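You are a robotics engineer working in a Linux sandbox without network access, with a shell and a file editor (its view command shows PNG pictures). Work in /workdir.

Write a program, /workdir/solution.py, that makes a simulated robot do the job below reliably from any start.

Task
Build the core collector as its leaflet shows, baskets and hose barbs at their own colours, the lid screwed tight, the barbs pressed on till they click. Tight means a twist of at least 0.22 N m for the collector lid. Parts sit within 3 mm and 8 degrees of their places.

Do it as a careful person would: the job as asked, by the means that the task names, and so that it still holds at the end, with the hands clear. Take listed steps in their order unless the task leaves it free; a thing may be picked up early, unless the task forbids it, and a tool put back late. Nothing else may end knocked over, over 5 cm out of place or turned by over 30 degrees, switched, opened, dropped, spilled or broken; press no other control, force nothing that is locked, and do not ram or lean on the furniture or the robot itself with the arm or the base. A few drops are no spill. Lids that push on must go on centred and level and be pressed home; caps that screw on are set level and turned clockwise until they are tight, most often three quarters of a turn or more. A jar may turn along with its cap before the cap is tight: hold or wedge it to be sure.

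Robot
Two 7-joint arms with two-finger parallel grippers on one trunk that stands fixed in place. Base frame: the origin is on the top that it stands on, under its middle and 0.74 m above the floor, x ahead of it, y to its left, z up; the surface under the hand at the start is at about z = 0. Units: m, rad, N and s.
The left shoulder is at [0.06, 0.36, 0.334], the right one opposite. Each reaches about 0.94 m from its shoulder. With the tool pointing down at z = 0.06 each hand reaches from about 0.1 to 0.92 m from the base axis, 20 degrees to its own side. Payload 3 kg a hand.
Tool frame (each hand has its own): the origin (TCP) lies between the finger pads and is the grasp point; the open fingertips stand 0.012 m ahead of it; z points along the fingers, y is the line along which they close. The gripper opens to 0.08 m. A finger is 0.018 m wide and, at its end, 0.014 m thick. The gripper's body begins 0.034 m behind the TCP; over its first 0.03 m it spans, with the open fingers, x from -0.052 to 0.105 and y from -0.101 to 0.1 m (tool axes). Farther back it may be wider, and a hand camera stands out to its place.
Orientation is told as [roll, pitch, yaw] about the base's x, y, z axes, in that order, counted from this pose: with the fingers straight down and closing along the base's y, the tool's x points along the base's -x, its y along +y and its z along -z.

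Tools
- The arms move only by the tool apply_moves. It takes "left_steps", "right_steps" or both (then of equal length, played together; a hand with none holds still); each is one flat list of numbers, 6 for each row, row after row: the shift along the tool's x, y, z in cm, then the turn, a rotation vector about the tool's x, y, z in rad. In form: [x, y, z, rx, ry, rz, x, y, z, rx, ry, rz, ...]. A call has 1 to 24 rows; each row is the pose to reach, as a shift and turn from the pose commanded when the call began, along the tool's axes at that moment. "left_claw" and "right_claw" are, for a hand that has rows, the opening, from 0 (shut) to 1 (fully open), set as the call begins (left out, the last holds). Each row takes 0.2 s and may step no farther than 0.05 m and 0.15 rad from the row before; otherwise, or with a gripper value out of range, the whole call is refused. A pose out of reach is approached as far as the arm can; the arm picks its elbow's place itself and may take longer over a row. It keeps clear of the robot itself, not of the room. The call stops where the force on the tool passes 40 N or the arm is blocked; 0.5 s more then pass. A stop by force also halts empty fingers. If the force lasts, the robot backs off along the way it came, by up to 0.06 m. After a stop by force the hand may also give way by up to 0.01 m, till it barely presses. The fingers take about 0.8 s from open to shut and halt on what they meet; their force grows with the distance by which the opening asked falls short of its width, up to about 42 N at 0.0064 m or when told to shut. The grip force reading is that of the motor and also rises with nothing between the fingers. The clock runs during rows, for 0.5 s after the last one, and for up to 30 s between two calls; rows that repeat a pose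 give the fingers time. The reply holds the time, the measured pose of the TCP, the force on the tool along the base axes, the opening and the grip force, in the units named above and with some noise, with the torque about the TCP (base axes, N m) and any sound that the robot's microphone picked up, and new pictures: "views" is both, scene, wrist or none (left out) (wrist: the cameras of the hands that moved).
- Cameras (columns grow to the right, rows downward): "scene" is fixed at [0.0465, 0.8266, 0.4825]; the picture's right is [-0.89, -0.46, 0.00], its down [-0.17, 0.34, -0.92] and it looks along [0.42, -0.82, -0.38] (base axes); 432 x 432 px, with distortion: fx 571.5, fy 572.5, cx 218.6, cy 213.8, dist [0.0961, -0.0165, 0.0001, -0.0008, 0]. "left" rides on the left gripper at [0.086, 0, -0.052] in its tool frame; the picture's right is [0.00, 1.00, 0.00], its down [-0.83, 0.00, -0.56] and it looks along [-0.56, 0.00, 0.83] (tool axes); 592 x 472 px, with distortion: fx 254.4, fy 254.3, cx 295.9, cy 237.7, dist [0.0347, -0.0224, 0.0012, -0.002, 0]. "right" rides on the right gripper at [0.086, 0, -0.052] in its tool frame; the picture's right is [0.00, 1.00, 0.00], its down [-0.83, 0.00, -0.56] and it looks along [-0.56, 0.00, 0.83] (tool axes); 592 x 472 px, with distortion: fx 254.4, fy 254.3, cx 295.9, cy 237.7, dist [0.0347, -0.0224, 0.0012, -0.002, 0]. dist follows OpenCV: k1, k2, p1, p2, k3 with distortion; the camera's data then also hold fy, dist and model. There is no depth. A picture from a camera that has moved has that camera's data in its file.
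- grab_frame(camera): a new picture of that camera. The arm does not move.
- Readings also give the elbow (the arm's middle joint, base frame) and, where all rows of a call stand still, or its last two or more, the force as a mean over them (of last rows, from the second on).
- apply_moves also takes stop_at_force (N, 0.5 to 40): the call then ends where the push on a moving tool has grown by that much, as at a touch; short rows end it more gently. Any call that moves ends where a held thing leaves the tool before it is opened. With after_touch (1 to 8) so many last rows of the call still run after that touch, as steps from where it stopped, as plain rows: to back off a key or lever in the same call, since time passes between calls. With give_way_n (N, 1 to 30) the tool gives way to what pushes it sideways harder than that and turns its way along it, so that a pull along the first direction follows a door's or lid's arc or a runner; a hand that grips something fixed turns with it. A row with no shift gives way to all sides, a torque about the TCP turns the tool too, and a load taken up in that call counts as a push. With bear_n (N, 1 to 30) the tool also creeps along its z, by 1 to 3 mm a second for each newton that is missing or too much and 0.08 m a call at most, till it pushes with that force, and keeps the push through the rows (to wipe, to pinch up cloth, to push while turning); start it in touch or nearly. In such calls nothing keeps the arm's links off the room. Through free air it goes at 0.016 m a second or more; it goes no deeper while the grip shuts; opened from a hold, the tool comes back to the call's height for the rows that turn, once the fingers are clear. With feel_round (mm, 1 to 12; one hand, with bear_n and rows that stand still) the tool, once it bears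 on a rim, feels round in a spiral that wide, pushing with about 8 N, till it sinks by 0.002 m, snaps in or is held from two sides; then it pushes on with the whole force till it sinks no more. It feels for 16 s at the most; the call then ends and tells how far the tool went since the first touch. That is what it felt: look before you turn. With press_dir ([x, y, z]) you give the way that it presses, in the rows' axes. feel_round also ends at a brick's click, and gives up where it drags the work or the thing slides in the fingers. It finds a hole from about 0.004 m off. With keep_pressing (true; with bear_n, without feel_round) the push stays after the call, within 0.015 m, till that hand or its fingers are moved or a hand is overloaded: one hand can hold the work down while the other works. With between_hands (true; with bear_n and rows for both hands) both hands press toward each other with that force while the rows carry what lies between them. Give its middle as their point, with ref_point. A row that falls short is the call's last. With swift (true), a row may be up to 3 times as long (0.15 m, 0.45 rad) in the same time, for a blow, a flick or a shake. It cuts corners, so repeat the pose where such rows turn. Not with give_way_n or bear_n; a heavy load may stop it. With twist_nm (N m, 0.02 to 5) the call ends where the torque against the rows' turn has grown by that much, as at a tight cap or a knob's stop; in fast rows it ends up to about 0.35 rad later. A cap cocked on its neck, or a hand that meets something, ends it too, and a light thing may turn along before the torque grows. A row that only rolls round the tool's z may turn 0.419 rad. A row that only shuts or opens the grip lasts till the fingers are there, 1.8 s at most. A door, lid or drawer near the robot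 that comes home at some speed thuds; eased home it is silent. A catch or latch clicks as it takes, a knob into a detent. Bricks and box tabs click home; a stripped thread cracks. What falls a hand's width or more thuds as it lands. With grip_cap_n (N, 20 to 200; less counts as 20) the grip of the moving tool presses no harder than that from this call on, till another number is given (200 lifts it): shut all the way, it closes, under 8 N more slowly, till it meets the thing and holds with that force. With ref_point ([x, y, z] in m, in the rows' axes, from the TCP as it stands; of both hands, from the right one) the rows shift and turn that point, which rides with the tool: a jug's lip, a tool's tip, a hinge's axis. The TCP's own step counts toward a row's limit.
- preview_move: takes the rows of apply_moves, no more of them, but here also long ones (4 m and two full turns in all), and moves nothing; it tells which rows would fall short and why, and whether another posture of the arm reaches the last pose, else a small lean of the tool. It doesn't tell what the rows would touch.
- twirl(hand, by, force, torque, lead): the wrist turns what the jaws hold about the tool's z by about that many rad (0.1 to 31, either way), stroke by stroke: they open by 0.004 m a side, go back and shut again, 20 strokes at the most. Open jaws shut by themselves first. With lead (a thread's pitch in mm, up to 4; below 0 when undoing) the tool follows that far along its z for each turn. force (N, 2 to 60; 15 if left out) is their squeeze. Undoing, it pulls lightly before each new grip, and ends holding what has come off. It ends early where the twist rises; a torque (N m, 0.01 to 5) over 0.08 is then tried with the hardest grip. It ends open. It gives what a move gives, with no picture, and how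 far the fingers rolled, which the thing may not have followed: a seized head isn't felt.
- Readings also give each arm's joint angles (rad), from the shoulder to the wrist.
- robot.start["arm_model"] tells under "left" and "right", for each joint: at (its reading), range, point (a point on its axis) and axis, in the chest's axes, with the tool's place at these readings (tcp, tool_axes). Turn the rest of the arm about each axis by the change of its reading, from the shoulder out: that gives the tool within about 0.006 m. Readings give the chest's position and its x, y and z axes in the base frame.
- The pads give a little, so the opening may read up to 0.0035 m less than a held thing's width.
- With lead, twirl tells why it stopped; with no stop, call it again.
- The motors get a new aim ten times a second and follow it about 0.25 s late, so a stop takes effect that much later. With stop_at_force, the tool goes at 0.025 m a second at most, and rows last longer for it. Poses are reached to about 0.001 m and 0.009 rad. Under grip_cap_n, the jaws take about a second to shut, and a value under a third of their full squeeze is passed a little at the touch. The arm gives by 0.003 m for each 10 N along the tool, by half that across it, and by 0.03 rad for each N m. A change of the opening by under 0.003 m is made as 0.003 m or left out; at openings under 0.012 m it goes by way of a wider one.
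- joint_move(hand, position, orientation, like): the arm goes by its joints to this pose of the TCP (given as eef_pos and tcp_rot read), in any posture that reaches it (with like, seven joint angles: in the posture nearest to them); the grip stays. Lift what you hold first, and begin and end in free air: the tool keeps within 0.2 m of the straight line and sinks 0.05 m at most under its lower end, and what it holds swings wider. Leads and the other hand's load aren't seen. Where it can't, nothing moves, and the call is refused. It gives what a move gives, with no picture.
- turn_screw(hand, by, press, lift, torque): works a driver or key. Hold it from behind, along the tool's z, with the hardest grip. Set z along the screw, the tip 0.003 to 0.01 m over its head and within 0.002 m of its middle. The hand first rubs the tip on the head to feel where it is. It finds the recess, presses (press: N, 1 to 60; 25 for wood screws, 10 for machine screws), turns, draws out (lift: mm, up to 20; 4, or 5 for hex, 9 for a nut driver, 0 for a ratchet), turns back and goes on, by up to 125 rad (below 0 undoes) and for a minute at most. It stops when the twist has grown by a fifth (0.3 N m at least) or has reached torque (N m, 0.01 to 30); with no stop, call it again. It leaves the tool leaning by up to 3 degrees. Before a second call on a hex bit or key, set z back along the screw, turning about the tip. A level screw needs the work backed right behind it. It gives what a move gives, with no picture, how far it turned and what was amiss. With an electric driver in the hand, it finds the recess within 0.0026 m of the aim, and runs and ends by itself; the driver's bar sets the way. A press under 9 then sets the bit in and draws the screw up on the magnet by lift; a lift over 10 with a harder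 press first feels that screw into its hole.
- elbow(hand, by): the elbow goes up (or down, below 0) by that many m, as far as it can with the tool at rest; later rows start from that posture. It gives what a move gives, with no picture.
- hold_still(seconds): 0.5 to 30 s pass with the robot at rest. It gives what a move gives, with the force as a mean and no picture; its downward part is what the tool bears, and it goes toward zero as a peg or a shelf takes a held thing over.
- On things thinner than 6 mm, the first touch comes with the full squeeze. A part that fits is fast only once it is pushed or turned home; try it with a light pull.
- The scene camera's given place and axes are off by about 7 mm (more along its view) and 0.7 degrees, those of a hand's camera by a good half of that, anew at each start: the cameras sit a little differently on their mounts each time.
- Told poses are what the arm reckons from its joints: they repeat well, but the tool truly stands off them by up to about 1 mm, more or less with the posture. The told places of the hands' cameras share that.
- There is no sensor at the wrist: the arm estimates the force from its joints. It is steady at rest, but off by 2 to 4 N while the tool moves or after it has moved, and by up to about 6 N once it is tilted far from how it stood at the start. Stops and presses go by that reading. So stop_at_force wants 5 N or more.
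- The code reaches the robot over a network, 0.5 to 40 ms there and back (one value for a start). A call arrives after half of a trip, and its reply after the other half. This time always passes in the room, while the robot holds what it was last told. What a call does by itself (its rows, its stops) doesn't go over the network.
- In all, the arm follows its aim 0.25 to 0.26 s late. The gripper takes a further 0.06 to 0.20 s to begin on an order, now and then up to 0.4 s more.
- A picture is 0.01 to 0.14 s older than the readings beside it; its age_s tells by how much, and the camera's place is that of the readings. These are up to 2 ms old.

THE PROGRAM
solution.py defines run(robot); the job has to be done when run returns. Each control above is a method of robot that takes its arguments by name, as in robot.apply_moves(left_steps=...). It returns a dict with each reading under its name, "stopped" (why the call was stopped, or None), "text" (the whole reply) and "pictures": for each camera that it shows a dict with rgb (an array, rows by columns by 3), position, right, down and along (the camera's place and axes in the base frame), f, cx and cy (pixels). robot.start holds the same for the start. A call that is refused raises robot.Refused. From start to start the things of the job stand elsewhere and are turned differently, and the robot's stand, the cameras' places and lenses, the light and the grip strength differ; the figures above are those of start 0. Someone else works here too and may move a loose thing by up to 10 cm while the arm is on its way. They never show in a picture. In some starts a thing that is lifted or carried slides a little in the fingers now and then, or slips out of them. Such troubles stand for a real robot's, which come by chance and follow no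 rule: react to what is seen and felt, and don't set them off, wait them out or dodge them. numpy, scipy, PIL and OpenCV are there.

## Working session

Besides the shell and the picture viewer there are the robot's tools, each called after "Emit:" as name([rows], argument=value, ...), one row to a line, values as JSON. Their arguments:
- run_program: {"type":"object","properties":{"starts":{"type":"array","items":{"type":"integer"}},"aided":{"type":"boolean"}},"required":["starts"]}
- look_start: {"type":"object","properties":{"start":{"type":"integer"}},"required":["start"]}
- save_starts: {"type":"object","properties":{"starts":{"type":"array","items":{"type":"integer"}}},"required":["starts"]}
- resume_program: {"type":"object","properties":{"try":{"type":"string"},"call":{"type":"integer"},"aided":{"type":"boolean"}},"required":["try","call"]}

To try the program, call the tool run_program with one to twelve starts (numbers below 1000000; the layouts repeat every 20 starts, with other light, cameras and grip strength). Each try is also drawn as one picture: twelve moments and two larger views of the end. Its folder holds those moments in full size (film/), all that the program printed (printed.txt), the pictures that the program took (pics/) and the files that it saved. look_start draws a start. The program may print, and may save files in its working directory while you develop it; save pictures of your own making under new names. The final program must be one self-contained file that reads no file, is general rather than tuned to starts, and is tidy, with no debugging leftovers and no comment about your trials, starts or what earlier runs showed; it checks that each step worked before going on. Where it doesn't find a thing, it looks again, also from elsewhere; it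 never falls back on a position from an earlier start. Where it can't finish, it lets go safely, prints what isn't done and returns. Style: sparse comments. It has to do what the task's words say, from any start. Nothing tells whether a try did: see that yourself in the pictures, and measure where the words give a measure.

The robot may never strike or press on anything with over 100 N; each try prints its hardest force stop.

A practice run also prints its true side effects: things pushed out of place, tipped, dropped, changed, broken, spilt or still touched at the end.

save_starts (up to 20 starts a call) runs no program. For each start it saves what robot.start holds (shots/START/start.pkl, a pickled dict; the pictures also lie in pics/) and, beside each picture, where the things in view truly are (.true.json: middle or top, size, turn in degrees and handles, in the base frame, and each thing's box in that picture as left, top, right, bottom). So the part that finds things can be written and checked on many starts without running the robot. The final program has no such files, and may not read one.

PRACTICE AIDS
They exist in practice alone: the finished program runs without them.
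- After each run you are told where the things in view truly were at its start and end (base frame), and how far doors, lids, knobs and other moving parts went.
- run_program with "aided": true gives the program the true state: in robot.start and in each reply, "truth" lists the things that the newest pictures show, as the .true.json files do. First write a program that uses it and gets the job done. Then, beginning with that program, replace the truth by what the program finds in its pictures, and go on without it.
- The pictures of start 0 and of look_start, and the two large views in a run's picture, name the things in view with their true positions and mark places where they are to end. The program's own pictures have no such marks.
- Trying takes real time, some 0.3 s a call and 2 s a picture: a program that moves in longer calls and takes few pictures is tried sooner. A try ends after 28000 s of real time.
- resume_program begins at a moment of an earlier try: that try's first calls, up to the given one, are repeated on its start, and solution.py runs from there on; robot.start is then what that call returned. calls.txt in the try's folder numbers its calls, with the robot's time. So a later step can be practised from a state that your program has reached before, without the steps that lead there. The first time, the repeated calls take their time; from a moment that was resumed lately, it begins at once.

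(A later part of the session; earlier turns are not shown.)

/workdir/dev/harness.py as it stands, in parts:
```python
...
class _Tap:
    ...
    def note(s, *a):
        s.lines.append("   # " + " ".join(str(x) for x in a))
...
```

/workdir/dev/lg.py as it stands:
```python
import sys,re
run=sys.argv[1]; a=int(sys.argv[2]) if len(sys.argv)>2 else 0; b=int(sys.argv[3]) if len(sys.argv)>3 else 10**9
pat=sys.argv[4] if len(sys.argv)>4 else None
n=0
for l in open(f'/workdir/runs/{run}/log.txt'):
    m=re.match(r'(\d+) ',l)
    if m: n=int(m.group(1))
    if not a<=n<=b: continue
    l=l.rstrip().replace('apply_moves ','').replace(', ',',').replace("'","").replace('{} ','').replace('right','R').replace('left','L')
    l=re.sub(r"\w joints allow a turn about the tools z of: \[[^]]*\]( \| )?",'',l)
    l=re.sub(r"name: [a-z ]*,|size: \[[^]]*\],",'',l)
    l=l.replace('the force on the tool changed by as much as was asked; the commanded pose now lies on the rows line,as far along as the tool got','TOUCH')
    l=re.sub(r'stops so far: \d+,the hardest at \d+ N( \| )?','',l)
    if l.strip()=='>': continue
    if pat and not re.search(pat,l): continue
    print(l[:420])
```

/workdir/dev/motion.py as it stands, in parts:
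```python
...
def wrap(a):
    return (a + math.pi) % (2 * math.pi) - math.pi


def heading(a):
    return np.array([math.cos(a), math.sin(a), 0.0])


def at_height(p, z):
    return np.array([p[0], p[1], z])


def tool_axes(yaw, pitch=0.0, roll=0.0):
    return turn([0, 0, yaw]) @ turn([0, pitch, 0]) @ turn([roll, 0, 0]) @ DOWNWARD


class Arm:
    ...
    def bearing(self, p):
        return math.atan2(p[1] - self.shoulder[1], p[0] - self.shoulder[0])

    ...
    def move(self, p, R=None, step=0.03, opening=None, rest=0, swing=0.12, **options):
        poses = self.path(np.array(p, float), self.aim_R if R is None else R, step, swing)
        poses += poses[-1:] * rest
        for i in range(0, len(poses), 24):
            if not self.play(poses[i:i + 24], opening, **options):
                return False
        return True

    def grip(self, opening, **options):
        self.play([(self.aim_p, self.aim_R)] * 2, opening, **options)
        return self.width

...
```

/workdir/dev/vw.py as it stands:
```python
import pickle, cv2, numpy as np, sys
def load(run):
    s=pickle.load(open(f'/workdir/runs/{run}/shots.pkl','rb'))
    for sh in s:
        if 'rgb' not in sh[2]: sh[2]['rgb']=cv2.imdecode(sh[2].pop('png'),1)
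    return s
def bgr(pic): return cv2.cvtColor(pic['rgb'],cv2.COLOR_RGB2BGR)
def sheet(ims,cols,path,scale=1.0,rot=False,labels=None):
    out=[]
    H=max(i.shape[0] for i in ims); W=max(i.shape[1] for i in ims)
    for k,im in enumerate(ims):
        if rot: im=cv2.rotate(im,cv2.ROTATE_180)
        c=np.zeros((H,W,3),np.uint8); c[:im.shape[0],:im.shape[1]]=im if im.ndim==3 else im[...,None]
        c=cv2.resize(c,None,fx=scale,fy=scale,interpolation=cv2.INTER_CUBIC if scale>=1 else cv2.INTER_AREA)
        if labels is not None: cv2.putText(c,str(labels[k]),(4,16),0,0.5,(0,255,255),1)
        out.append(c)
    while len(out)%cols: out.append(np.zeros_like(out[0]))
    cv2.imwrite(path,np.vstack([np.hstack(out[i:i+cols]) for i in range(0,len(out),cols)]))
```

```bash
cd /workdir && python3 dev/lg.py 010_start3 0 200 '#|>' | cut -c1-230
```

```text
   # lid [0.268,-0.004,0.088] -21.0 0 cup [0.268,-0.003,0.038] -89.0 hand 158.4 [ 0.2677 -0.0039  0.1079] 0.034 F [-0.8  0.7 -2.2] M [0.01 0.07 0.16]
   # lid [0.268,-0.004,0.088] -21.0 0 cup [0.268,-0.003,0.038] -89.0 hand 158.3 [ 0.2676 -0.0039  0.1079] 0.034 F [-0.9  0.7 -2.2] M [0.02 0.06 0.17]
      > stopped in row 12 (R hand): TOUCH
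   # lid [0.268,-0.003,0.078] -21.0 0 cup [0.268,-0.003,0.038] -89.0 hand 158.3 [ 0.2677 -0.0033  0.0975] 0.034 F [ 1.   0.7 -2.7] M [-0.05 -0.42  0.05]
   # lid [0.268,-0.003,0.076] -165.0 0 cup [0.268,-0.003,0.038] -89.0 hand 14.8 [ 0.2672 -0.0031  0.0962] 0.034 F [-4.9  2.9 -9.4] M [ 0.09 -0.29  0.02]
   # lid [0.268,-0.003,0.076] -165.0 0 cup [0.268,-0.003,0.038] -89.0 hand 158.8 [ 0.2678 -0.0029  0.0995] 0.0441 F [-1.3 -0.1 -0.6] M [-0.04 -0.15  0.05]
   # lid [0.268,-0.003,0.075] 51.0 0 cup [0.268,-0.003,0.038] -89.0 hand 14.6 [ 0.2669 -0.003   0.0983] 0.0331 F [-4.4  2.4 -0.6] M [ 0.05 -0.26  0.15]
   # lid [0.268,-0.003,0.075] 51.0 0 cup [0.268,-0.003,0.038] -89.0 hand 158.7 [ 0.2677 -0.003   0.0981] 0.0441 F [-2.1 -0.2  0.6] M [-0.02 -0.21  0.18]
   # lid [0.268,-0.003,0.074] -94.0 0 cup [0.268,-0.003,0.038] -89.0 hand 14.5 [ 0.2674 -0.003   0.0968] 0.0315 F [0.2 0.4 0.7] M [0.11 0.01 0.1 ]
   # lid [0.268,-0.003,0.074] -94.0 0 cup [0.268,-0.003,0.038] -89.0 hand 158.8 [ 0.2675 -0.0026  0.0968] 0.0435 F [-0.9  0.7 -0.5] M [-0.05 -0.03  0.17]
      > stopped in row 24 (R hand): the torque grew by the amount asked; the commanded pose is now the measured one
   # lid [0.268,-0.003,0.073] 150.0 0 cup [0.268,-0.003,0.038] -93.0 hand 37.5 [ 0.2671 -0.0027  0.0959] 0.0312 F [-2.2  1.9 -1. ] M [ 0.04  0.38 -0.01]
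   # lid [0.268,-0.003,0.073] 149.0 0 cup [0.268,-0.003,0.038] -93.0 hand 36.5 [ 0.2671 -0.0027  0.0959] 0.0312 F [ 2.2  2.2 -1.1] M [-0.21  0.19  0.01]
   # lid [0.268,-0.003,0.073] 148.0 0 cup [0.268,-0.003,0.038] -93.0 hand 35.0 [ 0.2671 -0.0027  0.0959] 0.0312 F [-1.4 -2.5  3.5] M [ 0.3  -0.06  0.93]
   # lid [0.267,-0.003,0.073] 146.0 0 cup [0.267,-0.003,0.038] -94.0 hand 32.7 [ 0.2669 -0.0028  0.0958] 0.0312 F [-0.5  0.4 -0.8] M [-0.56  0.08  0.65]
   # lid [0.268,-0.004,0.073] 144.0 0 cup [0.268,-0.004,0.038] -96.0 hand 29.9 [ 0.2677 -0.0032  0.0957] 0.0312 F [ 1.3  1.8 -0.7] M [-0.21 -0.12  0.63]
   # lid [0.268,-0.004,0.073] 143.0 0 cup [0.268,-0.004,0.038] -97.0 hand 28.3 [ 0.2673 -0.0035  0.0957] 0.0312 F [ 0.3 -1.2  0.9] M [-0.38 -0.14  0.66]
   # lid [0.267,-0.003,0.073] 141.0 0 cup [0.267,-0.003,0.038] -99.0 hand 25.7 [ 0.2668 -0.0028  0.0958] 0.0314 F [-3.1  2.9  1.2] M [-0.35 -0.16  0.28]
   # lid [0.267,-0.003,0.073] 139.0 0 cup [0.267,-0.003,0.038] -101.0 hand 23.2 [ 0.2669 -0.003   0.0957] 0.0315 F [-3.2 -4.8  3.1] M [ 0.71 -0.17  0.76]
   # lid [0.267,-0.003,0.073] 138.0 0 cup [0.267,-0.003,0.038] -102.0 hand 21.3 [ 0.2671 -0.003   0.0957] 0.0315 F [-2.6  1.  -0.2] M [ 0.01 -0.28  0.82]
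   # lid [0.267,-0.004,0.073] 136.0 0 cup [0.267,-0.004,0.038] -104.0 hand 19.2 [ 0.2675 -0.0033  0.0956] 0.0317 F [-3.6 -3.9  1.6] M [-0.35 -0.16  0.78]
   # lid [0.267,-0.004,0.073] 134.0 0 cup [0.267,-0.004,0.038] -106.0 hand 16.3 [ 0.2676 -0.0033  0.0956] 0.0319 F [0.5 1.3 0.2] M [ 0.01 -0.12  0.76]
   # lid [0.267,-0.004,0.073] 134.0 0 cup [0.267,-0.004,0.038] -106.0 hand 15.3 [ 0.2679 -0.0025  0.0955] 0.0439 F [-1.   0.   0.5] M [-0.01 -0.11  0.17]
```

```bash
cd /workdir && tail -3 runs/010_start3/calls.txt; cat > dev/e9.py <<'EOF'


def run(robot):
    L, R = Arm(robot, "left"), Arm(robot, "right")
    T = robot.T
    def snap(a, tag):
        robot.tag = tag
        robot.grab_frame(camera=a.side)
    def C(n): return np.array(T[n]["centre"])
    def tell(n): robot.note(n, T[n])
    a = R
    a.move(at_height(a.aim_p, 0.17), step=0.015, rest=1); snap(a, "lid")
    a.move(at_height(a.aim_p, 0.17), tool_axes(1.4), rest=1); snap(a, "lid")
    def pick(n, z, yaw, opening, hover=0.15, off=np.zeros(3), **k):
        a.move(at_height(C(n) + off, hover), tool_axes(yaw), opening=opening, rest=1); snap(a, "hover " + n)
        a.move(at_height(C(n) + off, z + 0.03), step=0.02, rest=1); snap(a, "near " + n); tell(n)
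        a.move(at_height(C(n) + off, z), step=0.008, rest=1); snap(a, "at " + n)
        a.grip(0, **k); snap(a, "grip " + n); tell(n)
        a.move(at_height(a.aim_p, hover), step=0.02, rest=1); snap(a, "held " + n); tell(n)
    def down(z, f=8, step=0.0015, **k):
        return a.move(at_height(a.aim_p, z), step=step, stop_at_force=f, **k)
    for n, add, err in (("probe hose barb", math.pi, 0), ("vacuum hose barb", 0, 0.0015)):
        pick(n, 0.025, 0.0, 0.03)
        lid = C("collector lid"); ang = math.radians(T["collector lid"]["yaw"]) + add
        port = lid + 0.046 * heading(ang)
        yaw = min((ang, ang + math.pi), key=lambda y: abs(wrap(y - a.bearing(lid) - 0.785)))
        a.move(at_height(port, 0.15), tool_axes(yaw), rest=1); snap(a, "over " + n); tell(n)
        a.move(at_height(port + a.p - C(n) + [err, 0, 0], 0.115), step=0.01, rest=1); snap(a, "over " + n); tell(n); robot.note(port)
        down(0.09, 6, 0.001); snap(a, "touch " + n); tell(n)
        for k in range(10):
            a.move(a.aim_p - [0, 0, 0.0015], step=0.0005, rest=2); snap(a, "press " + n); tell(n)
            if a.force[2] > 28: break
        for k in range(4):
            a.move(a.aim_p + [0, 0, 0.003 if a.force[2] > 8 else 0.001], step=0.001, rest=2); snap(a, "pull " + n); tell(n)
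        a.grip(0.028); a.move(at_height(a.aim_p, 0.16), step=0.015, rest=1); snap(a, "done " + n); tell(n); tell("collector cup")
EOF
cat dev/motion.py dev/e9.py dev/harness.py > solution.py
```

```text
275 271.3 s grab_frame
276 272.4 s apply_moves
277 272.5 s grab_frame
```

Emit:
resume_program(try="010_start3", call=276, aided=true)

```text
start 3: the program ran to its end; ended at 361 s after 90 calls; force stops 0; side effects: none; picture: runs/011_start3/film.png
truly, at the start (base frame, m): sieve disc middle [0.259, 0.178, 0.019], turned -66.0 degrees; basket carousel middle [0.415, 0.215, 0.02], turned -55.0 degrees; red core basket middle [0.39, -0.02, 0.031], turned -90.0 degrees; orange core basket middle [0.39, 0.1, 0.031], turned -90.0 degrees; yellow core basket middle [0.433, -0.105, 0.031], turned 97.0 degrees; green core basket middle [0.39, 0.06, 0.031], turned -90.0 degrees; blue core basket middle [0.39, -0.06, 0.031], turned -90.0 degrees; purple core basket middle [0.39, 0.02, 0.031], turned -90.0 degrees; seal ring middle [0.27, -0.168, 0.012], turned -102.0 degrees; collector lid middle [0.425, -0.205, 0.035], turned -90.0 degrees; vacuum hose barb middle [0.45, 0.03, 0.025], turned -90.0 degrees; probe hose barb middle [0.45, -0.03, 0.025], turned -90.0 degrees; core collector leaflet middle [0.62, 0.0, 0.133], turned -90.0 degrees; grey sorting bin middle [0.6, -0.395, 0.028], turned -90.0 degrees; yellow sorting bin middle [0.6, 0.395, 0.028], turned -90.0 degrees; teal sorting bin middle [0.6, -0.55, 0.028], turned -90.0 degrees
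truly, at the end (base frame, m): sieve disc middle [0.268, -0.004, 0.031], turned -92.0 degrees; basket carousel middle [0.268, -0.004, 0.054], turned -106.0 degrees; red core basket middle [0.258, -0.038, 0.047], turned -3.0 degrees; orange core basket middle [0.292, -0.029, 0.047], turned -132.0 degrees; yellow core basket middle [0.302, 0.005, 0.047], turned 109.0 degrees; green core basket middle [0.277, 0.031, 0.047], turned -17.0 degrees; blue core basket middle [0.242, 0.022, 0.047], turned -137.0 degrees; purple core basket middle [0.233, -0.012, 0.047], turned -78.0 degrees; seal ring middle [0.268, -0.004, 0.042], turned -118.0 degrees; collector lid middle [0.267, -0.004, 0.073], turned 134.0 degrees; vacuum hose barb middle [0.235, 0.029, 0.1], turned 34.0 degrees; probe hose barb middle [0.299, -0.037, 0.099], turned 44.0 degrees; collector cup middle [0.267, -0.004, 0.038], turned -106.0 degrees; core collector board middle [0.345, 0.0, 0.009], turned -90.0 degrees; core collector leaflet middle [0.62, 0.0, 0.133], turned -90.0 degrees; blue sorting bin middle [0.6, 0.55, 0.028], turned -90.0 degrees
```

```bash
cd /workdir && python3 dev/lg.py 011_start3 9 200 '#|>|rows' | sed -e 's/ M\[.*w0/ w0/' -e 's/ q\[.*//' -e 's/ r\[[^]]*\]//' -e 's/hose barb //' -e 's/foot_top_z//' | cut -c1-200
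```

```text
9 t283.6 R rows5 p[0.4489,-0.0302,0.0248] F[-1.0,0.6,-1.1] w0.0298 g0.1
11 t285.1 R rows2 {R_claw: 0.0} p[0.4488,-0.0302,0.0248] F[-1.1,0.5,-1.0] w0.0161 g40.2
   # probe {centre: [0.45,-0.03,0.025],yaw: -90.0,tilt: 0,: [0.008,0.041]}
13 t287.3 R rows8 p[0.4499,-0.03,0.1492] F[-0.4,1.7,-1.7] w0.0161 g39.6
   # probe {centre: [0.451,-0.03,0.149],yaw: -90.0,tilt: 0,: [0.132,0.165]}
15 t292.1 R rows21 p[0.2988,-0.0375,0.1501] F[-0.8,0.4,0.2] w0.0161 g40.2
   # probe {centre: [0.299,-0.037,0.15],yaw: 44.0,tilt: 1,: [0.133,0.166]}
17 t293.7 R rows5 p[0.2984,-0.0381,0.1156] F[-1.7,-0.1,-0.8] w0.0161 g39.9
   # probe {centre: [0.298,-0.038,0.115],yaw: 44.0,tilt: 1,: [0.098,0.132]}
   # [ 0.29895429 -0.03708963  0.073     ]
19 t297.9 R rows24 {stop_at_force: 6} p[0.299,-0.0369,0.1004] F[0.5,-1.8,0.1] w0.0161 g40.4
      > stopped in row 18 (R hand): TOUCH
   # probe {centre: [0.299,-0.037,0.1],yaw: 44.0,tilt: 1,: [0.083,0.117]}
21 t299.5 R rows5 p[0.2989,-0.0373,0.1002] F[0.3,0.8,6.0] w0.0161 g39.6
   # probe {centre: [0.299,-0.037,0.1],yaw: 44.0,tilt: 1,: [0.083,0.116]}
23 t301.1 R rows5 p[0.2993,-0.0368,0.1001] F[-1.2,-2.3,12.7] w0.0161 g40.3
   # probe {centre: [0.299,-0.037,0.1],yaw: 44.0,tilt: 1,: [0.083,0.116]}
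25 t302.7 R rows5 p[0.2993,-0.0367,0.1] F[-2.0,-3.4,16.4] w0.0161 g40.0
   # probe {centre: [0.299,-0.037,0.099],yaw: 44.0,tilt: 1,: [0.083,0.116]}
27 t304.3 R rows5 p[0.2993,-0.0373,0.099] F[-3.8,-4.5,21.1] w0.0161 g40.0
      > heard: snap | 
   # probe {centre: [0.299,-0.037,0.099],yaw: 44.0,tilt: 0,: [0.082,0.115]}
29 t305.9 R rows5 p[0.2993,-0.0372,0.099] F[-4.5,-5.7,26.0] w0.0161 g39.5
   # probe {centre: [0.299,-0.037,0.099],yaw: 44.0,tilt: 0,: [0.082,0.115]}
31 t307.5 R rows5 p[0.2994,-0.0371,0.0985] F[-5.3,-6.8,28.8] w0.0161 g40.3
   # probe {centre: [0.299,-0.037,0.099],yaw: 44.0,tilt: 0,: [0.082,0.115]}
33 t309.1 R rows5 p[0.2994,-0.037,0.0985] F[-2.8,-3.4,16.3] w0.0161 g40.6
   # probe {centre: [0.299,-0.037,0.099],yaw: 44.0,tilt: 0,: [0.082,0.115]}
35 t310.7 R rows5 p[0.2994,-0.0371,0.0985] F[0.2,1.3,2.1] w0.0161 g40.1
   # probe {centre: [0.299,-0.037,0.099],yaw: 44.0,tilt: 0,: [0.082,0.115]}
37 t311.9 R rows3 p[0.2993,-0.0371,0.0985] F[1.3,2.9,-2.7] w0.0161 g40.3
   # probe {centre: [0.299,-0.037,0.099],yaw: 44.0,tilt: 0,: [0.082,0.115]}
39 t313.1 R rows3 p[0.2992,-0.0374,0.0985] F[2.1,3.7,-7.3] w0.0161 g40.2
   # probe {centre: [0.299,-0.037,0.099],yaw: 44.0,tilt: 0,: [0.082,0.115]}
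41 t314.7 R rows2 {R_claw: 0.35} p[0.2992,-0.0374,0.0985] F[-0.7,-0.2,-1.8] w0.0281 g0.1
42 t316.4 R rows6 p[0.2979,-0.0378,0.1598] F[-0.7,1.1,-1.6] w0.0281 g0.0
   # probe {centre: [0.299,-0.037,0.099],yaw: 44.0,tilt: 0,: [0.082,0.115]}
   # collector cup {centre: [0.267,-0.004,0.038],yaw: -106.0,tilt: 0,: [0.008,0.068]}
44 t321.2 R rows21 {R_claw: 0.375} p[0.4495,0.0299,0.1502] F[-0.1,0.3,-0.2] w0.0312 g0.0
46 t323.0 R rows6 p[0.4494,0.029,0.0554] F[-0.7,-0.1,-1.1] w0.0312 g0.1
   # vacuum {centre: [0.45,0.03,0.025],yaw: -90.0,tilt: 0,: [0.008,0.041]}
48 t324.6 R rows5 p[0.4497,0.0294,0.0257] F[-1.1,-0.5,-1.0] w0.0312 g0.1
50 t325.8 R rows2 {R_claw: 0.0} p[0.4497,0.0294,0.0257] F[-1.1,-0.5,-1.0] w0.0161 g40.3
   # vacuum {centre: [0.45,0.029,0.025],yaw: -90.0,tilt: 0,: [0.008,0.041]}
52 t328.0 R rows8 p[0.4487,0.0291,0.1504] F[1.6,1.9,-1.5] w0.0161 g40.4
   # vacuum {centre: [0.449,0.029,0.149],yaw: -90.0,tilt: 0,: [0.132,0.166]}
54 t332.8 R rows21 p[0.2337,0.028,0.1494] F[-0.4,-0.5,-0.3] w0.0161 g40.3
   # vacuum {centre: [0.234,0.028,0.148],yaw: 44.0,tilt: 1,: [0.131,0.164]}
56 t334.4 R rows5 p[0.2354,0.0278,0.1145] F[-1.4,1.9,-1.4] w0.0161 g39.5
   # vacuum {centre: [0.236,0.028,0.113],yaw: 44.0,tilt: 1,: [0.097,0.13]}
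   # [0.23504571 0.02908963 0.073     ]
58 t336.4 R rows24 {stop_at_force: 6} p[0.2349,0.0289,0.1098] F[-1.3,1.2,-1.5] w0.0161 g39.7
      > stopped in row 7 (R hand): TOUCH
   # vacuum {centre: [0.235,0.029,0.108],yaw: 44.0,tilt: 0,: [0.092,0.125]}
60 t338.0 R rows5 p[0.2352,0.0288,0.11] F[-3.8,1.5,1.9] w0.0161 g39.9
   # vacuum {centre: [0.236,0.029,0.109],yaw: 44.0,tilt: 0,: [0.092,0.125]}
62 t339.6 R rows5 p[0.2352,0.0289,0.1099] F[-5.3,-0.9,9.6] w0.0161 g40.1
   # vacuum {centre: [0.236,0.029,0.109],yaw: 44.0,tilt: 0,: [0.092,0.125]}
64 t341.2 R rows5 p[0.2351,0.0289,0.1064] F[-4.0,1.6,0.6] w0.0161 g39.6
   # vacuum {centre: [0.236,0.029,0.105],yaw: 44.0,tilt: 2,: [0.088,0.122]}
66 t342.8 R rows5 p[0.2352,0.0289,0.105] F[-4.5,1.4,0.5] w0.0161 g40.3
   # vacuum {centre: [0.236,0.029,0.104],yaw: 44.0,tilt: 2,: [0.087,0.121]}
68 t344.4 R rows5 p[0.2353,0.0288,0.1032] F[-4.1,1.2,1.2] w0.0161 g40.1
   # vacuum {centre: [0.236,0.029,0.102],yaw: 44.0,tilt: 2,: [0.085,0.119]}
70 t346.0 R rows5 p[0.2352,0.0289,0.1022] F[-3.6,1.3,1.0] w0.0161 g40.0
   # vacuum {centre: [0.236,0.029,0.101],yaw: 44.0,tilt: 2,: [0.084,0.118]}
72 t347.6 R rows5 p[0.2353,0.0292,0.1012] F[-4.5,0.4,3.5] w0.0161 g39.9
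   # vacuum {centre: [0.236,0.029,0.1],yaw: 45.0,tilt: 2,: [0.083,0.117]}
74 t349.2 R rows5 p[0.2355,0.0296,0.101] F[-5.2,-1.6,11.1] w0.0161 g39.2
   # vacuum {centre: [0.236,0.029,0.1],yaw: 44.0,tilt: 2,: [0.083,0.116]}
76 t350.8 R rows5 p[0.2355,0.0296,0.1009] F[-4.7,-0.9,14.1] w0.0161 g40.6
   # vacuum {centre: [0.236,0.029,0.1],yaw: 44.0,tilt: 2,: [0.083,0.116]}
78 t352.4 R rows5 p[0.2356,0.0296,0.1007] F[-5.2,-2.3,17.9] w0.0161 g40.1
   # vacuum {centre: [0.236,0.029,0.099],yaw: 44.0,tilt: 2,: [0.083,0.116]}
80 t354.0 R rows5 p[0.2356,0.0296,0.1009] F[-4.1,-0.2,11.1] w0.0161 g39.9
   # vacuum {centre: [0.236,0.029,0.1],yaw: 44.0,tilt: 2,: [0.083,0.116]}
82 t355.6 R rows5 p[0.2351,0.0291,0.1015] F[0.1,1.2,1.1] w0.0161 g40.5
   # vacuum {centre: [0.236,0.029,0.1],yaw: 44.0,tilt: 2,: [0.083,0.117]}
84 t356.8 R rows3 p[0.2354,0.0289,0.1023] F[-1.6,1.9,-0.6] w0.0161 g39.7
   # vacuum {centre: [0.236,0.029,0.101],yaw: 44.0,tilt: 2,: [0.084,0.118]}
86 t358.0 R rows3 p[0.2352,0.0287,0.1032] F[0.1,-0.8,0.1] w0.0161 g39.9
   # vacuum {centre: [0.236,0.029,0.102],yaw: 44.0,tilt: 2,: [0.085,0.119]}
88 t359.2 R rows2 {R_claw: 0.35} p[0.2352,0.0287,0.1032] F[0.1,-1.2,0.2] w0.0281 g0.0
89 t360.7 R rows5 p[0.2356,0.0283,0.1604] F[-0.6,0.7,-2.4] w0.0281 g0.1
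   # vacuum {centre: [0.235,0.029,0.1],yaw: 34.0,tilt: 0,: [0.083,0.116]}
   # collector cup {centre: [0.267,-0.004,0.038],yaw: -106.0,tilt: 0,: [0.008,0.068]}
```

```bash
cd /workdir && tail -2 runs/011_start3/calls.txt; cat > dev/e10.py <<'EOF'


def run(robot):
    L, R = Arm(robot, "left"), Arm(robot, "right")
    a = R
    spot = np.array([0.27, 0.19, 0.008])
    yaw = a.bearing(spot)
    a.move(at_height(spot, 0.17), tool_axes(yaw), opening=0.03)
    for deg in (0, 40, 50, 60, 70, -20, -30, -40):
        a.move(at_height(spot, 0.08), tool_axes(yaw, math.radians(deg)), rest=1)
        a.move(at_height(spot, 0.06 if abs(deg - 20) > 45 else 0.04), step=0.005, stop_at_force=8)
        a.move(at_height(spot, 0.015), step=0.001, stop_at_force=6)
        a.move(a.aim_p - [0, 0, 0.001], rest=2)
        robot.note(deg, a.p, a.force, a.moment, a.q)
        robot.tag = str(deg); robot.grab_frame(camera="scene"); robot.grab_frame(camera="right")
        a.move(at_height(spot, 0.08), step=0.01)
EOF
cat dev/motion.py dev/e10.py dev/harness.py > solution.py
```

```text
365 360.7 s apply_moves
366 360.8 s grab_frame
```

Emit:
resume_program(try="011_start3", call=365, aided=true)

```text
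start 3: the program ran to its end; ended at 450 s after 58 calls; force stops 0; side effects: none; picture: runs/012_start3/film.png
truly, at the start (base frame, m): sieve disc middle [0.259, 0.178, 0.019], turned -66.0 degrees; basket carousel middle [0.415, 0.215, 0.02], turned -55.0 degrees; red core basket middle [0.39, -0.02, 0.031], turned -90.0 degrees; orange core basket middle [0.39, 0.1, 0.031], turned -90.0 degrees; yellow core basket middle [0.433, -0.105, 0.031], turned 97.0 degrees; green core basket middle [0.39, 0.06, 0.031], turned -90.0 degrees; blue core basket middle [0.39, -0.06, 0.031], turned -90.0 degrees; purple core basket middle [0.39, 0.02, 0.031], turned -90.0 degrees; seal ring middle [0.27, -0.168, 0.012], turned -102.0 degrees; collector lid middle [0.425, -0.205, 0.035], turned -90.0 degrees; vacuum hose barb middle [0.45, 0.03, 0.025], turned -90.0 degrees; probe hose barb middle [0.45, -0.03, 0.025], turned -90.0 degrees; core collector leaflet middle [0.62, 0.0, 0.133], turned -90.0 degrees; grey sorting bin middle [0.6, -0.395, 0.028], turned -90.0 degrees; yellow sorting bin middle [0.6, 0.395, 0.028], turned -90.0 degrees; teal sorting bin middle [0.6, -0.55, 0.028], turned -90.0 degrees
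truly, at the end (base frame, m): basket carousel middle [0.268, -0.004, 0.054], turned -106.0 degrees; yellow core basket middle [0.302, 0.005, 0.047], turned 109.0 degrees; blue core basket middle [0.242, 0.022, 0.047], turned -137.0 degrees; seal ring middle [0.268, -0.004, 0.042], turned -118.0 degrees; collector lid middle [0.267, -0.004, 0.073], turned 134.0 degrees; vacuum hose barb middle [0.236, 0.029, 0.099], turned 33.0 degrees; probe hose barb middle [0.299, -0.037, 0.099], turned 44.0 degrees; collector cup middle [0.267, -0.004, 0.038], turned -106.0 degrees; core collector board middle [0.345, 0.0, 0.009], turned -90.0 degrees; core collector leaflet middle [0.62, 0.0, 0.133], turned -90.0 degrees; yellow sorting bin middle [0.6, 0.395, 0.028], turned -90.0 degrees; blue sorting bin middle [0.6, 0.55, 0.028], turned -90.0 degrees
```

```bash
cd /workdir && python3 dev/lg.py 012_start3 0 200 '#|>' | cut -c1-200; cd dev; python3 - <<'EOF'
from vw import *
s=load('012_start3')
ims=[bgr(s[i][2]) for i in (0,4,6,8,10,12)]+[cv2.resize(cv2.rotate(bgr(s[i][2]),cv2.ROTATE_180),(432,344)) for i in (7,11)]
sheet(ims,4,'/workdir/v/a.png',scale=1.1)
EOF
```

```text
      > stopped in row 23 (R hand): TOUCH
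   # 0 [0.2699 0.1902 0.0205] [-1.6 -1.9  1.3] [ 0.14 -0.11  0.  ] [ 0.639  0.763  0.545  1.99  -0.707  0.585  0.461]
      > stopped in row 20 (R hand): TOUCH
   # 40 [0.2703 0.19   0.0235] [ 0.1 -0.5  3.4] [-0.04  0.19  0.18] [ 0.838  1.103  0.536  1.269 -0.421  1.602  0.23 ]
      > stopped in row 21 (R hand): TOUCH
   # 50 [0.2699 0.1903 0.0232] [-0.2 -0.4  1.1] [-0.13  0.29  0.2 ] [ 0.958  1.283  0.48   0.918 -0.384  1.908  0.176]
      > R hand out of reach,approached as far as the arm can: row 4 (row 4: the arm is stretched; short by 0.006 m and 0.0 rad) | 
      > R hand out of reach,approached as far as the arm can: row 18 (row 18: the arm is stretched; short by 0.003 m and 0.0 rad) | 
   # 60 [0.2679 0.1855 0.0482] [0.4 0.8 0. ] [-0.14  0.15  0.13] [ 1.199  1.442  0.024  0.494 -0.021  2.215  0.003]
      > R hand out of reach,approached as far as the arm can: row 1 (row 1: the arm is stretched; short by 0.001 m and 0.105 rad) | 
      > R hand out of reach,approached as far as the arm can: row 4 (row 4: the arm is stretched; short by 0.005 m and 0.0 rad) | 
      > R hand out of reach,approached as far as the arm can: row 20 (row 20: the arm is stretched; short by 0.003 m and 0.0 rad) | 
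   # 70 [0.2686 0.1858 0.0493] [0.9 2.1 1.3] [-0.08  0.1   0.07] [ 1.201e+00  1.438e+00  1.900e-02  4.970e-01 -1.700e-02  2.213e+00
      > stopped in row 21 (R hand): TOUCH
   # -20 [0.2696 0.1896 0.0229] [-1.9  1.1  1.9] [ 0.02 -0.13  0.34] [ 1.204  0.644 -0.005  2.234 -0.045 -0.084  0.044]
      > the R wrist leant on something,up to 32 N | heard: snap | stopped in row 14 (R hand): the arm was blocked (hand on something outside); the commanded pose is now the measured one
      > the R wrist leant on something,up to 15 N | 
   # -30 [0.2715 0.1915 0.0258] [-0.5 -0.8  0.1] [ 0.08 -0.01  0.2 ] [ 1.208  0.691 -0.012  2.283 -0.045 -0.363  0.035]
      > the R wrist leant on something,up to 15 N | 
      > R hand out of reach,approached as far as the arm can: row 2 (row 2: joint 6 at its end (1 is at the shoulder); short by 0.003 m and 0.0 rad) | 
   # -40 [0.2705 0.1909 0.0604] [-1.1  0.6 -0.6] [ 0.15 -0.2   0.07] [ 1.25   0.661 -0.051  2.354 -0.033 -0.572  0.052]
```

View /workdir/v/a.png

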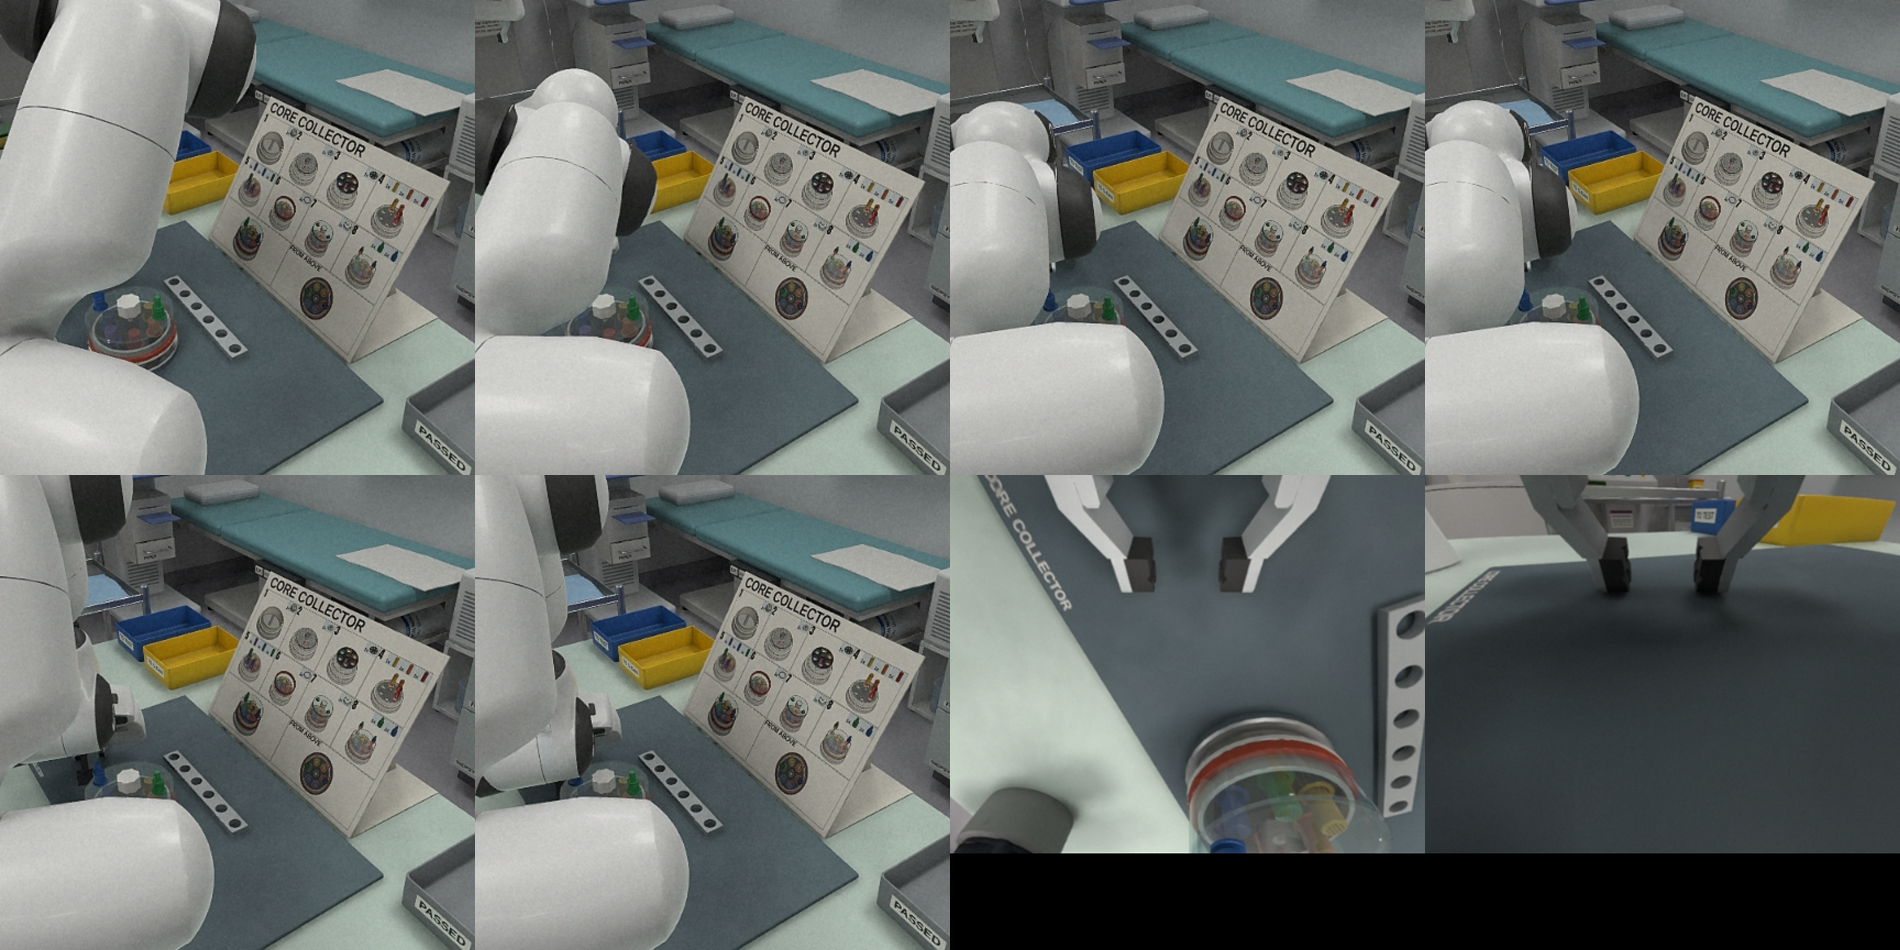

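```bash
cd /workdir && cat dev/kin.py; python3 - <<'EOF'
import json,glob,math,numpy as np
for i in range(20):
    T={}
    for f in glob.glob(f'shots/{i}/pics/*.true.json'):
        d=json.load(open(f)); d=d['things'] if isinstance(d,dict) and 'things' in d else d
        for t in d: T[t['name']]=t
    def key(t): return t.get('centre') or t.get('middle')
    out=f'{i:2d}'
    for n in ('collector cup','sieve disc','basket carousel','seal ring','collector lid'):
        if n in T:
            c=key(T[n]); out+=f" |{n[-3:]} {c[0]:.2f},{c[1]:+.2f} L{math.hypot(c[0]-.06,c[1]-.36):.2f} R{math.hypot(c[0]-.06,c[1]+.36):.2f} t{T[n].get('tilt')}"
        else: out+=' |'+' '*30
    out+=' | '+' '.join(f"{n[0]}{T[n]['tilt']}" for n in T if 'barb' in n)
    print(out)
EOF
```

```text
import numpy as np, pickle
from scipy.spatial.transform import Rotation as Rot
R0=np.diag([-1.,1,-1])
def rotv(v):
    a=np.linalg.norm(v)
    if a<1e-12: return np.eye(3)
    k=v/a; K=np.array([[0,-k[2],k[1]],[k[2],0,-k[0]],[-k[1],k[0],0]])
    return np.eye(3)+np.sin(a)*K+(1-np.cos(a))*K@K
class Chain:
    def __init__(s,start,side):
        m=start['arm_model'][side]
        s.at=np.array(m['at']); s.lo,s.hi=np.array(m['range']).T
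        c=np.array(start['chest position'])
        s.pt=np.array(m['point'])+c; s.ax=np.array(m['axis']); s.ax/=np.linalg.norm(s.ax,axis=1)[:,None]
        s.tcp=np.array(m['tcp'])+c; s.R=np.array(m['tool_axes']).T
    def fk(s,q):
        R=np.eye(3); t=np.zeros(3); P=[];A=[]
        for i in range(7):
            P.append(R@s.pt[i]+t); A.append(R@s.ax[i])
            Ri=rotv(s.ax[i]*(q[i]-s.at[i]))
            t=R@(s.pt[i]-Ri@s.pt[i])+t; R=R@Ri
        return R@s.tcp+t,R@s.R,np.array(P),np.array(A)
if __name__=='__main__':
    st=pickle.load(open('shots/0/start.pkl','rb'))
    for side in('left','right'):
        ch=Chain(st,side)
        p,R,P,A=ch.fk(np.array([0,0,0,np.pi/2,0,np.pi/2,0]))
        print(np.round(p,4),np.round(R,3),np.round(P,4),np.round(A,3),sep='\n')
    ch=Chain(st,'right')
    for q in ([0.433,0.117,0.611,2.702,-0.202,0.349,1.229],[-0.278,-1.225,1.611,3.032,1.567,1.225,-0.161]):
        p,R,P,A=ch.fk(np.array(q)); print(p,np.round(R,3),np.linalg.norm(P[4]-P[0]),P[3],P[4])
 0 |                               |isc 0.26,+0.17 L0.27 R0.57 t0 |sel 0.42,+0.30 L0.36 R0.76 t7 |ing 0.27,-0.20 L0.60 R0.26 t0 |lid 0.43,-0.24 L0.71 R0.39 t0 | v90 p90
 1 |                               |isc 0.24,+0.15 L0.28 R0.54 t0 |sel 0.41,+0.24 L0.37 R0.69 t0 |ing 0.27,-0.20 L0.60 R0.26 t0 |lid 0.42,-0.20 L0.67 R0.40 t0 | v0 p0
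 2 |                               |isc 0.24,+0.22 L0.23 R0.60 t0 |sel 0.41,+0.30 L0.35 R0.74 t8 |ing 0.27,-0.20 L0.60 R0.26 t0 |lid 0.43,-0.17 L0.65 R0.42 t0 | v90 p90
 3 |                               |isc 0.26,+0.18 L0.27 R0.57 t0 |sel 0.41,+0.21 L0.38 R0.68 t0 |ing 0.27,-0.17 L0.57 R0.28 t0 |lid 0.42,-0.20 L0.67 R0.40 t0 | v0 p0
 4 |                               |isc 0.18,+0.26 L0.16 R0.63 t0 |sel 0.41,+0.21 L0.38 R0.68 t0 |ing 0.27,-0.20 L0.60 R0.26 t0 |lid 0.42,-0.20 L0.67 R0.40 t0 | v0 p90
 5 |                               |isc 0.24,+0.28 L0.20 R0.66 t0 |sel 0.39,+0.25 L0.35 R0.70 t0 |ing 0.27,-0.15 L0.55 R0.29 t0 |lid 0.42,-0.17 L0.64 R0.40 t0 | v90 p90
 6 |cup 0.27,+0.05 L0.37 R0.46 t0 |isc 0.23,+0.21 L0.23 R0.59 t0 |sel 0.40,+0.28 L0.35 R0.72 t0 |                               |lid 0.42,-0.15 L0.63 R0.42 t0 | v90 p90
 7 |                               |isc 0.17,+0.23 L0.17 R0.60 t0 |sel 0.36,+0.29 L0.31 R0.71 t0 |ing 0.21,-0.20 L0.59 R0.22 t0 |lid 0.38,-0.20 L0.65 R0.35 t0 | v0 p90
 8 |                               |isc 0.18,+0.16 L0.23 R0.54 t0 |sel 0.40,+0.19 L0.38 R0.65 t0 |ing 0.27,-0.30 L0.70 R0.21 t0 |lid 0.42,-0.30 L0.76 R0.37 t0 | v90 p90
 9 |                               |isc 0.26,+0.24 L0.23 R0.64 t0 |sel 0.41,+0.31 L0.35 R0.75 t0 |ing 0.25,-0.11 L0.51 R0.31 t0 |lid 0.44,-0.14 L0.63 R0.43 t0 | v0 p90
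10 |                               |isc 0.25,+0.20 L0.25 R0.59 t0 |sel 0.41,+0.17 L0.41 R0.63 t0 |ing 0.23,-0.24 L0.63 R0.20 t0 |lid 0.40,-0.27 L0.71 R0.35 t0 | v90 p0
11 |                               |isc 0.26,+0.33 L0.20 R0.72 t0 |sel 0.45,+0.27 L0.40 R0.74 t0 |ing 0.27,-0.15 L0.55 R0.29 t0 |lid 0.42,-0.15 L0.63 R0.42 t0 | v0 p0
12 |                               |isc 0.24,+0.23 L0.23 R0.61 t0 |sel 0.42,+0.17 L0.41 R0.64 t0 |                               |lid 0.43,-0.23 L0.69 R0.39 t0 | v90 p0
13 |                               |isc 0.29,+0.20 L0.27 R0.61 t7 |sel 0.43,+0.17 L0.41 R0.64 t0 |ing 0.25,-0.32 L0.71 R0.20 t0 |lid 0.42,-0.30 L0.76 R0.37 t0 | v90 p0
14 |                               |isc 0.27,+0.21 L0.25 R0.61 t0 |sel 0.39,+0.23 L0.36 R0.68 t0 |ing 0.27,-0.20 L0.60 R0.26 t0 |lid 0.42,-0.20 L0.67 R0.40 t0 | v0 p90
15 |                               |isc 0.22,+0.26 L0.18 R0.64 t0 |sel 0.42,+0.23 L0.38 R0.70 t0 |ing 0.27,-0.20 L0.60 R0.26 t0 |lid 0.42,-0.24 L0.70 R0.38 t0 | v0 p90
16 |                               |isc 0.25,+0.26 L0.21 R0.65 t0 |sel 0.44,+0.21 L0.41 R0.68 t0 |ing 0.26,-0.17 L0.57 R0.27 t0 |lid 0.42,-0.20 L0.67 R0.40 t0 | v90 p0
17 |                               |isc 0.27,+0.41 L0.22 R0.80 t6 |sel 0.42,+0.39 L0.37 R0.83 t0 |ing 0.27,-0.10 L0.51 R0.33 t0 |lid 0.41,-0.17 L0.63 R0.40 t0 | v0 p0
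18 |                               |isc 0.26,+0.26 L0.22 R0.65 t0 |sel 0.42,+0.31 L0.36 R0.76 t0 |ing 0.27,-0.10 L0.51 R0.33 t0 |lid 0.41,-0.17 L0.64 R0.40 t0 | v0 p0
19 |                               |isc 0.28,+0.25 L0.24 R0.65 t0 |sel 0.43,+0.24 L0.39 R0.70 t0 |ing 0.27,-0.20 L0.60 R0.26 t0 |lid 0.42,-0.20 L0.67 R0.40 t0 | v90 p0
```

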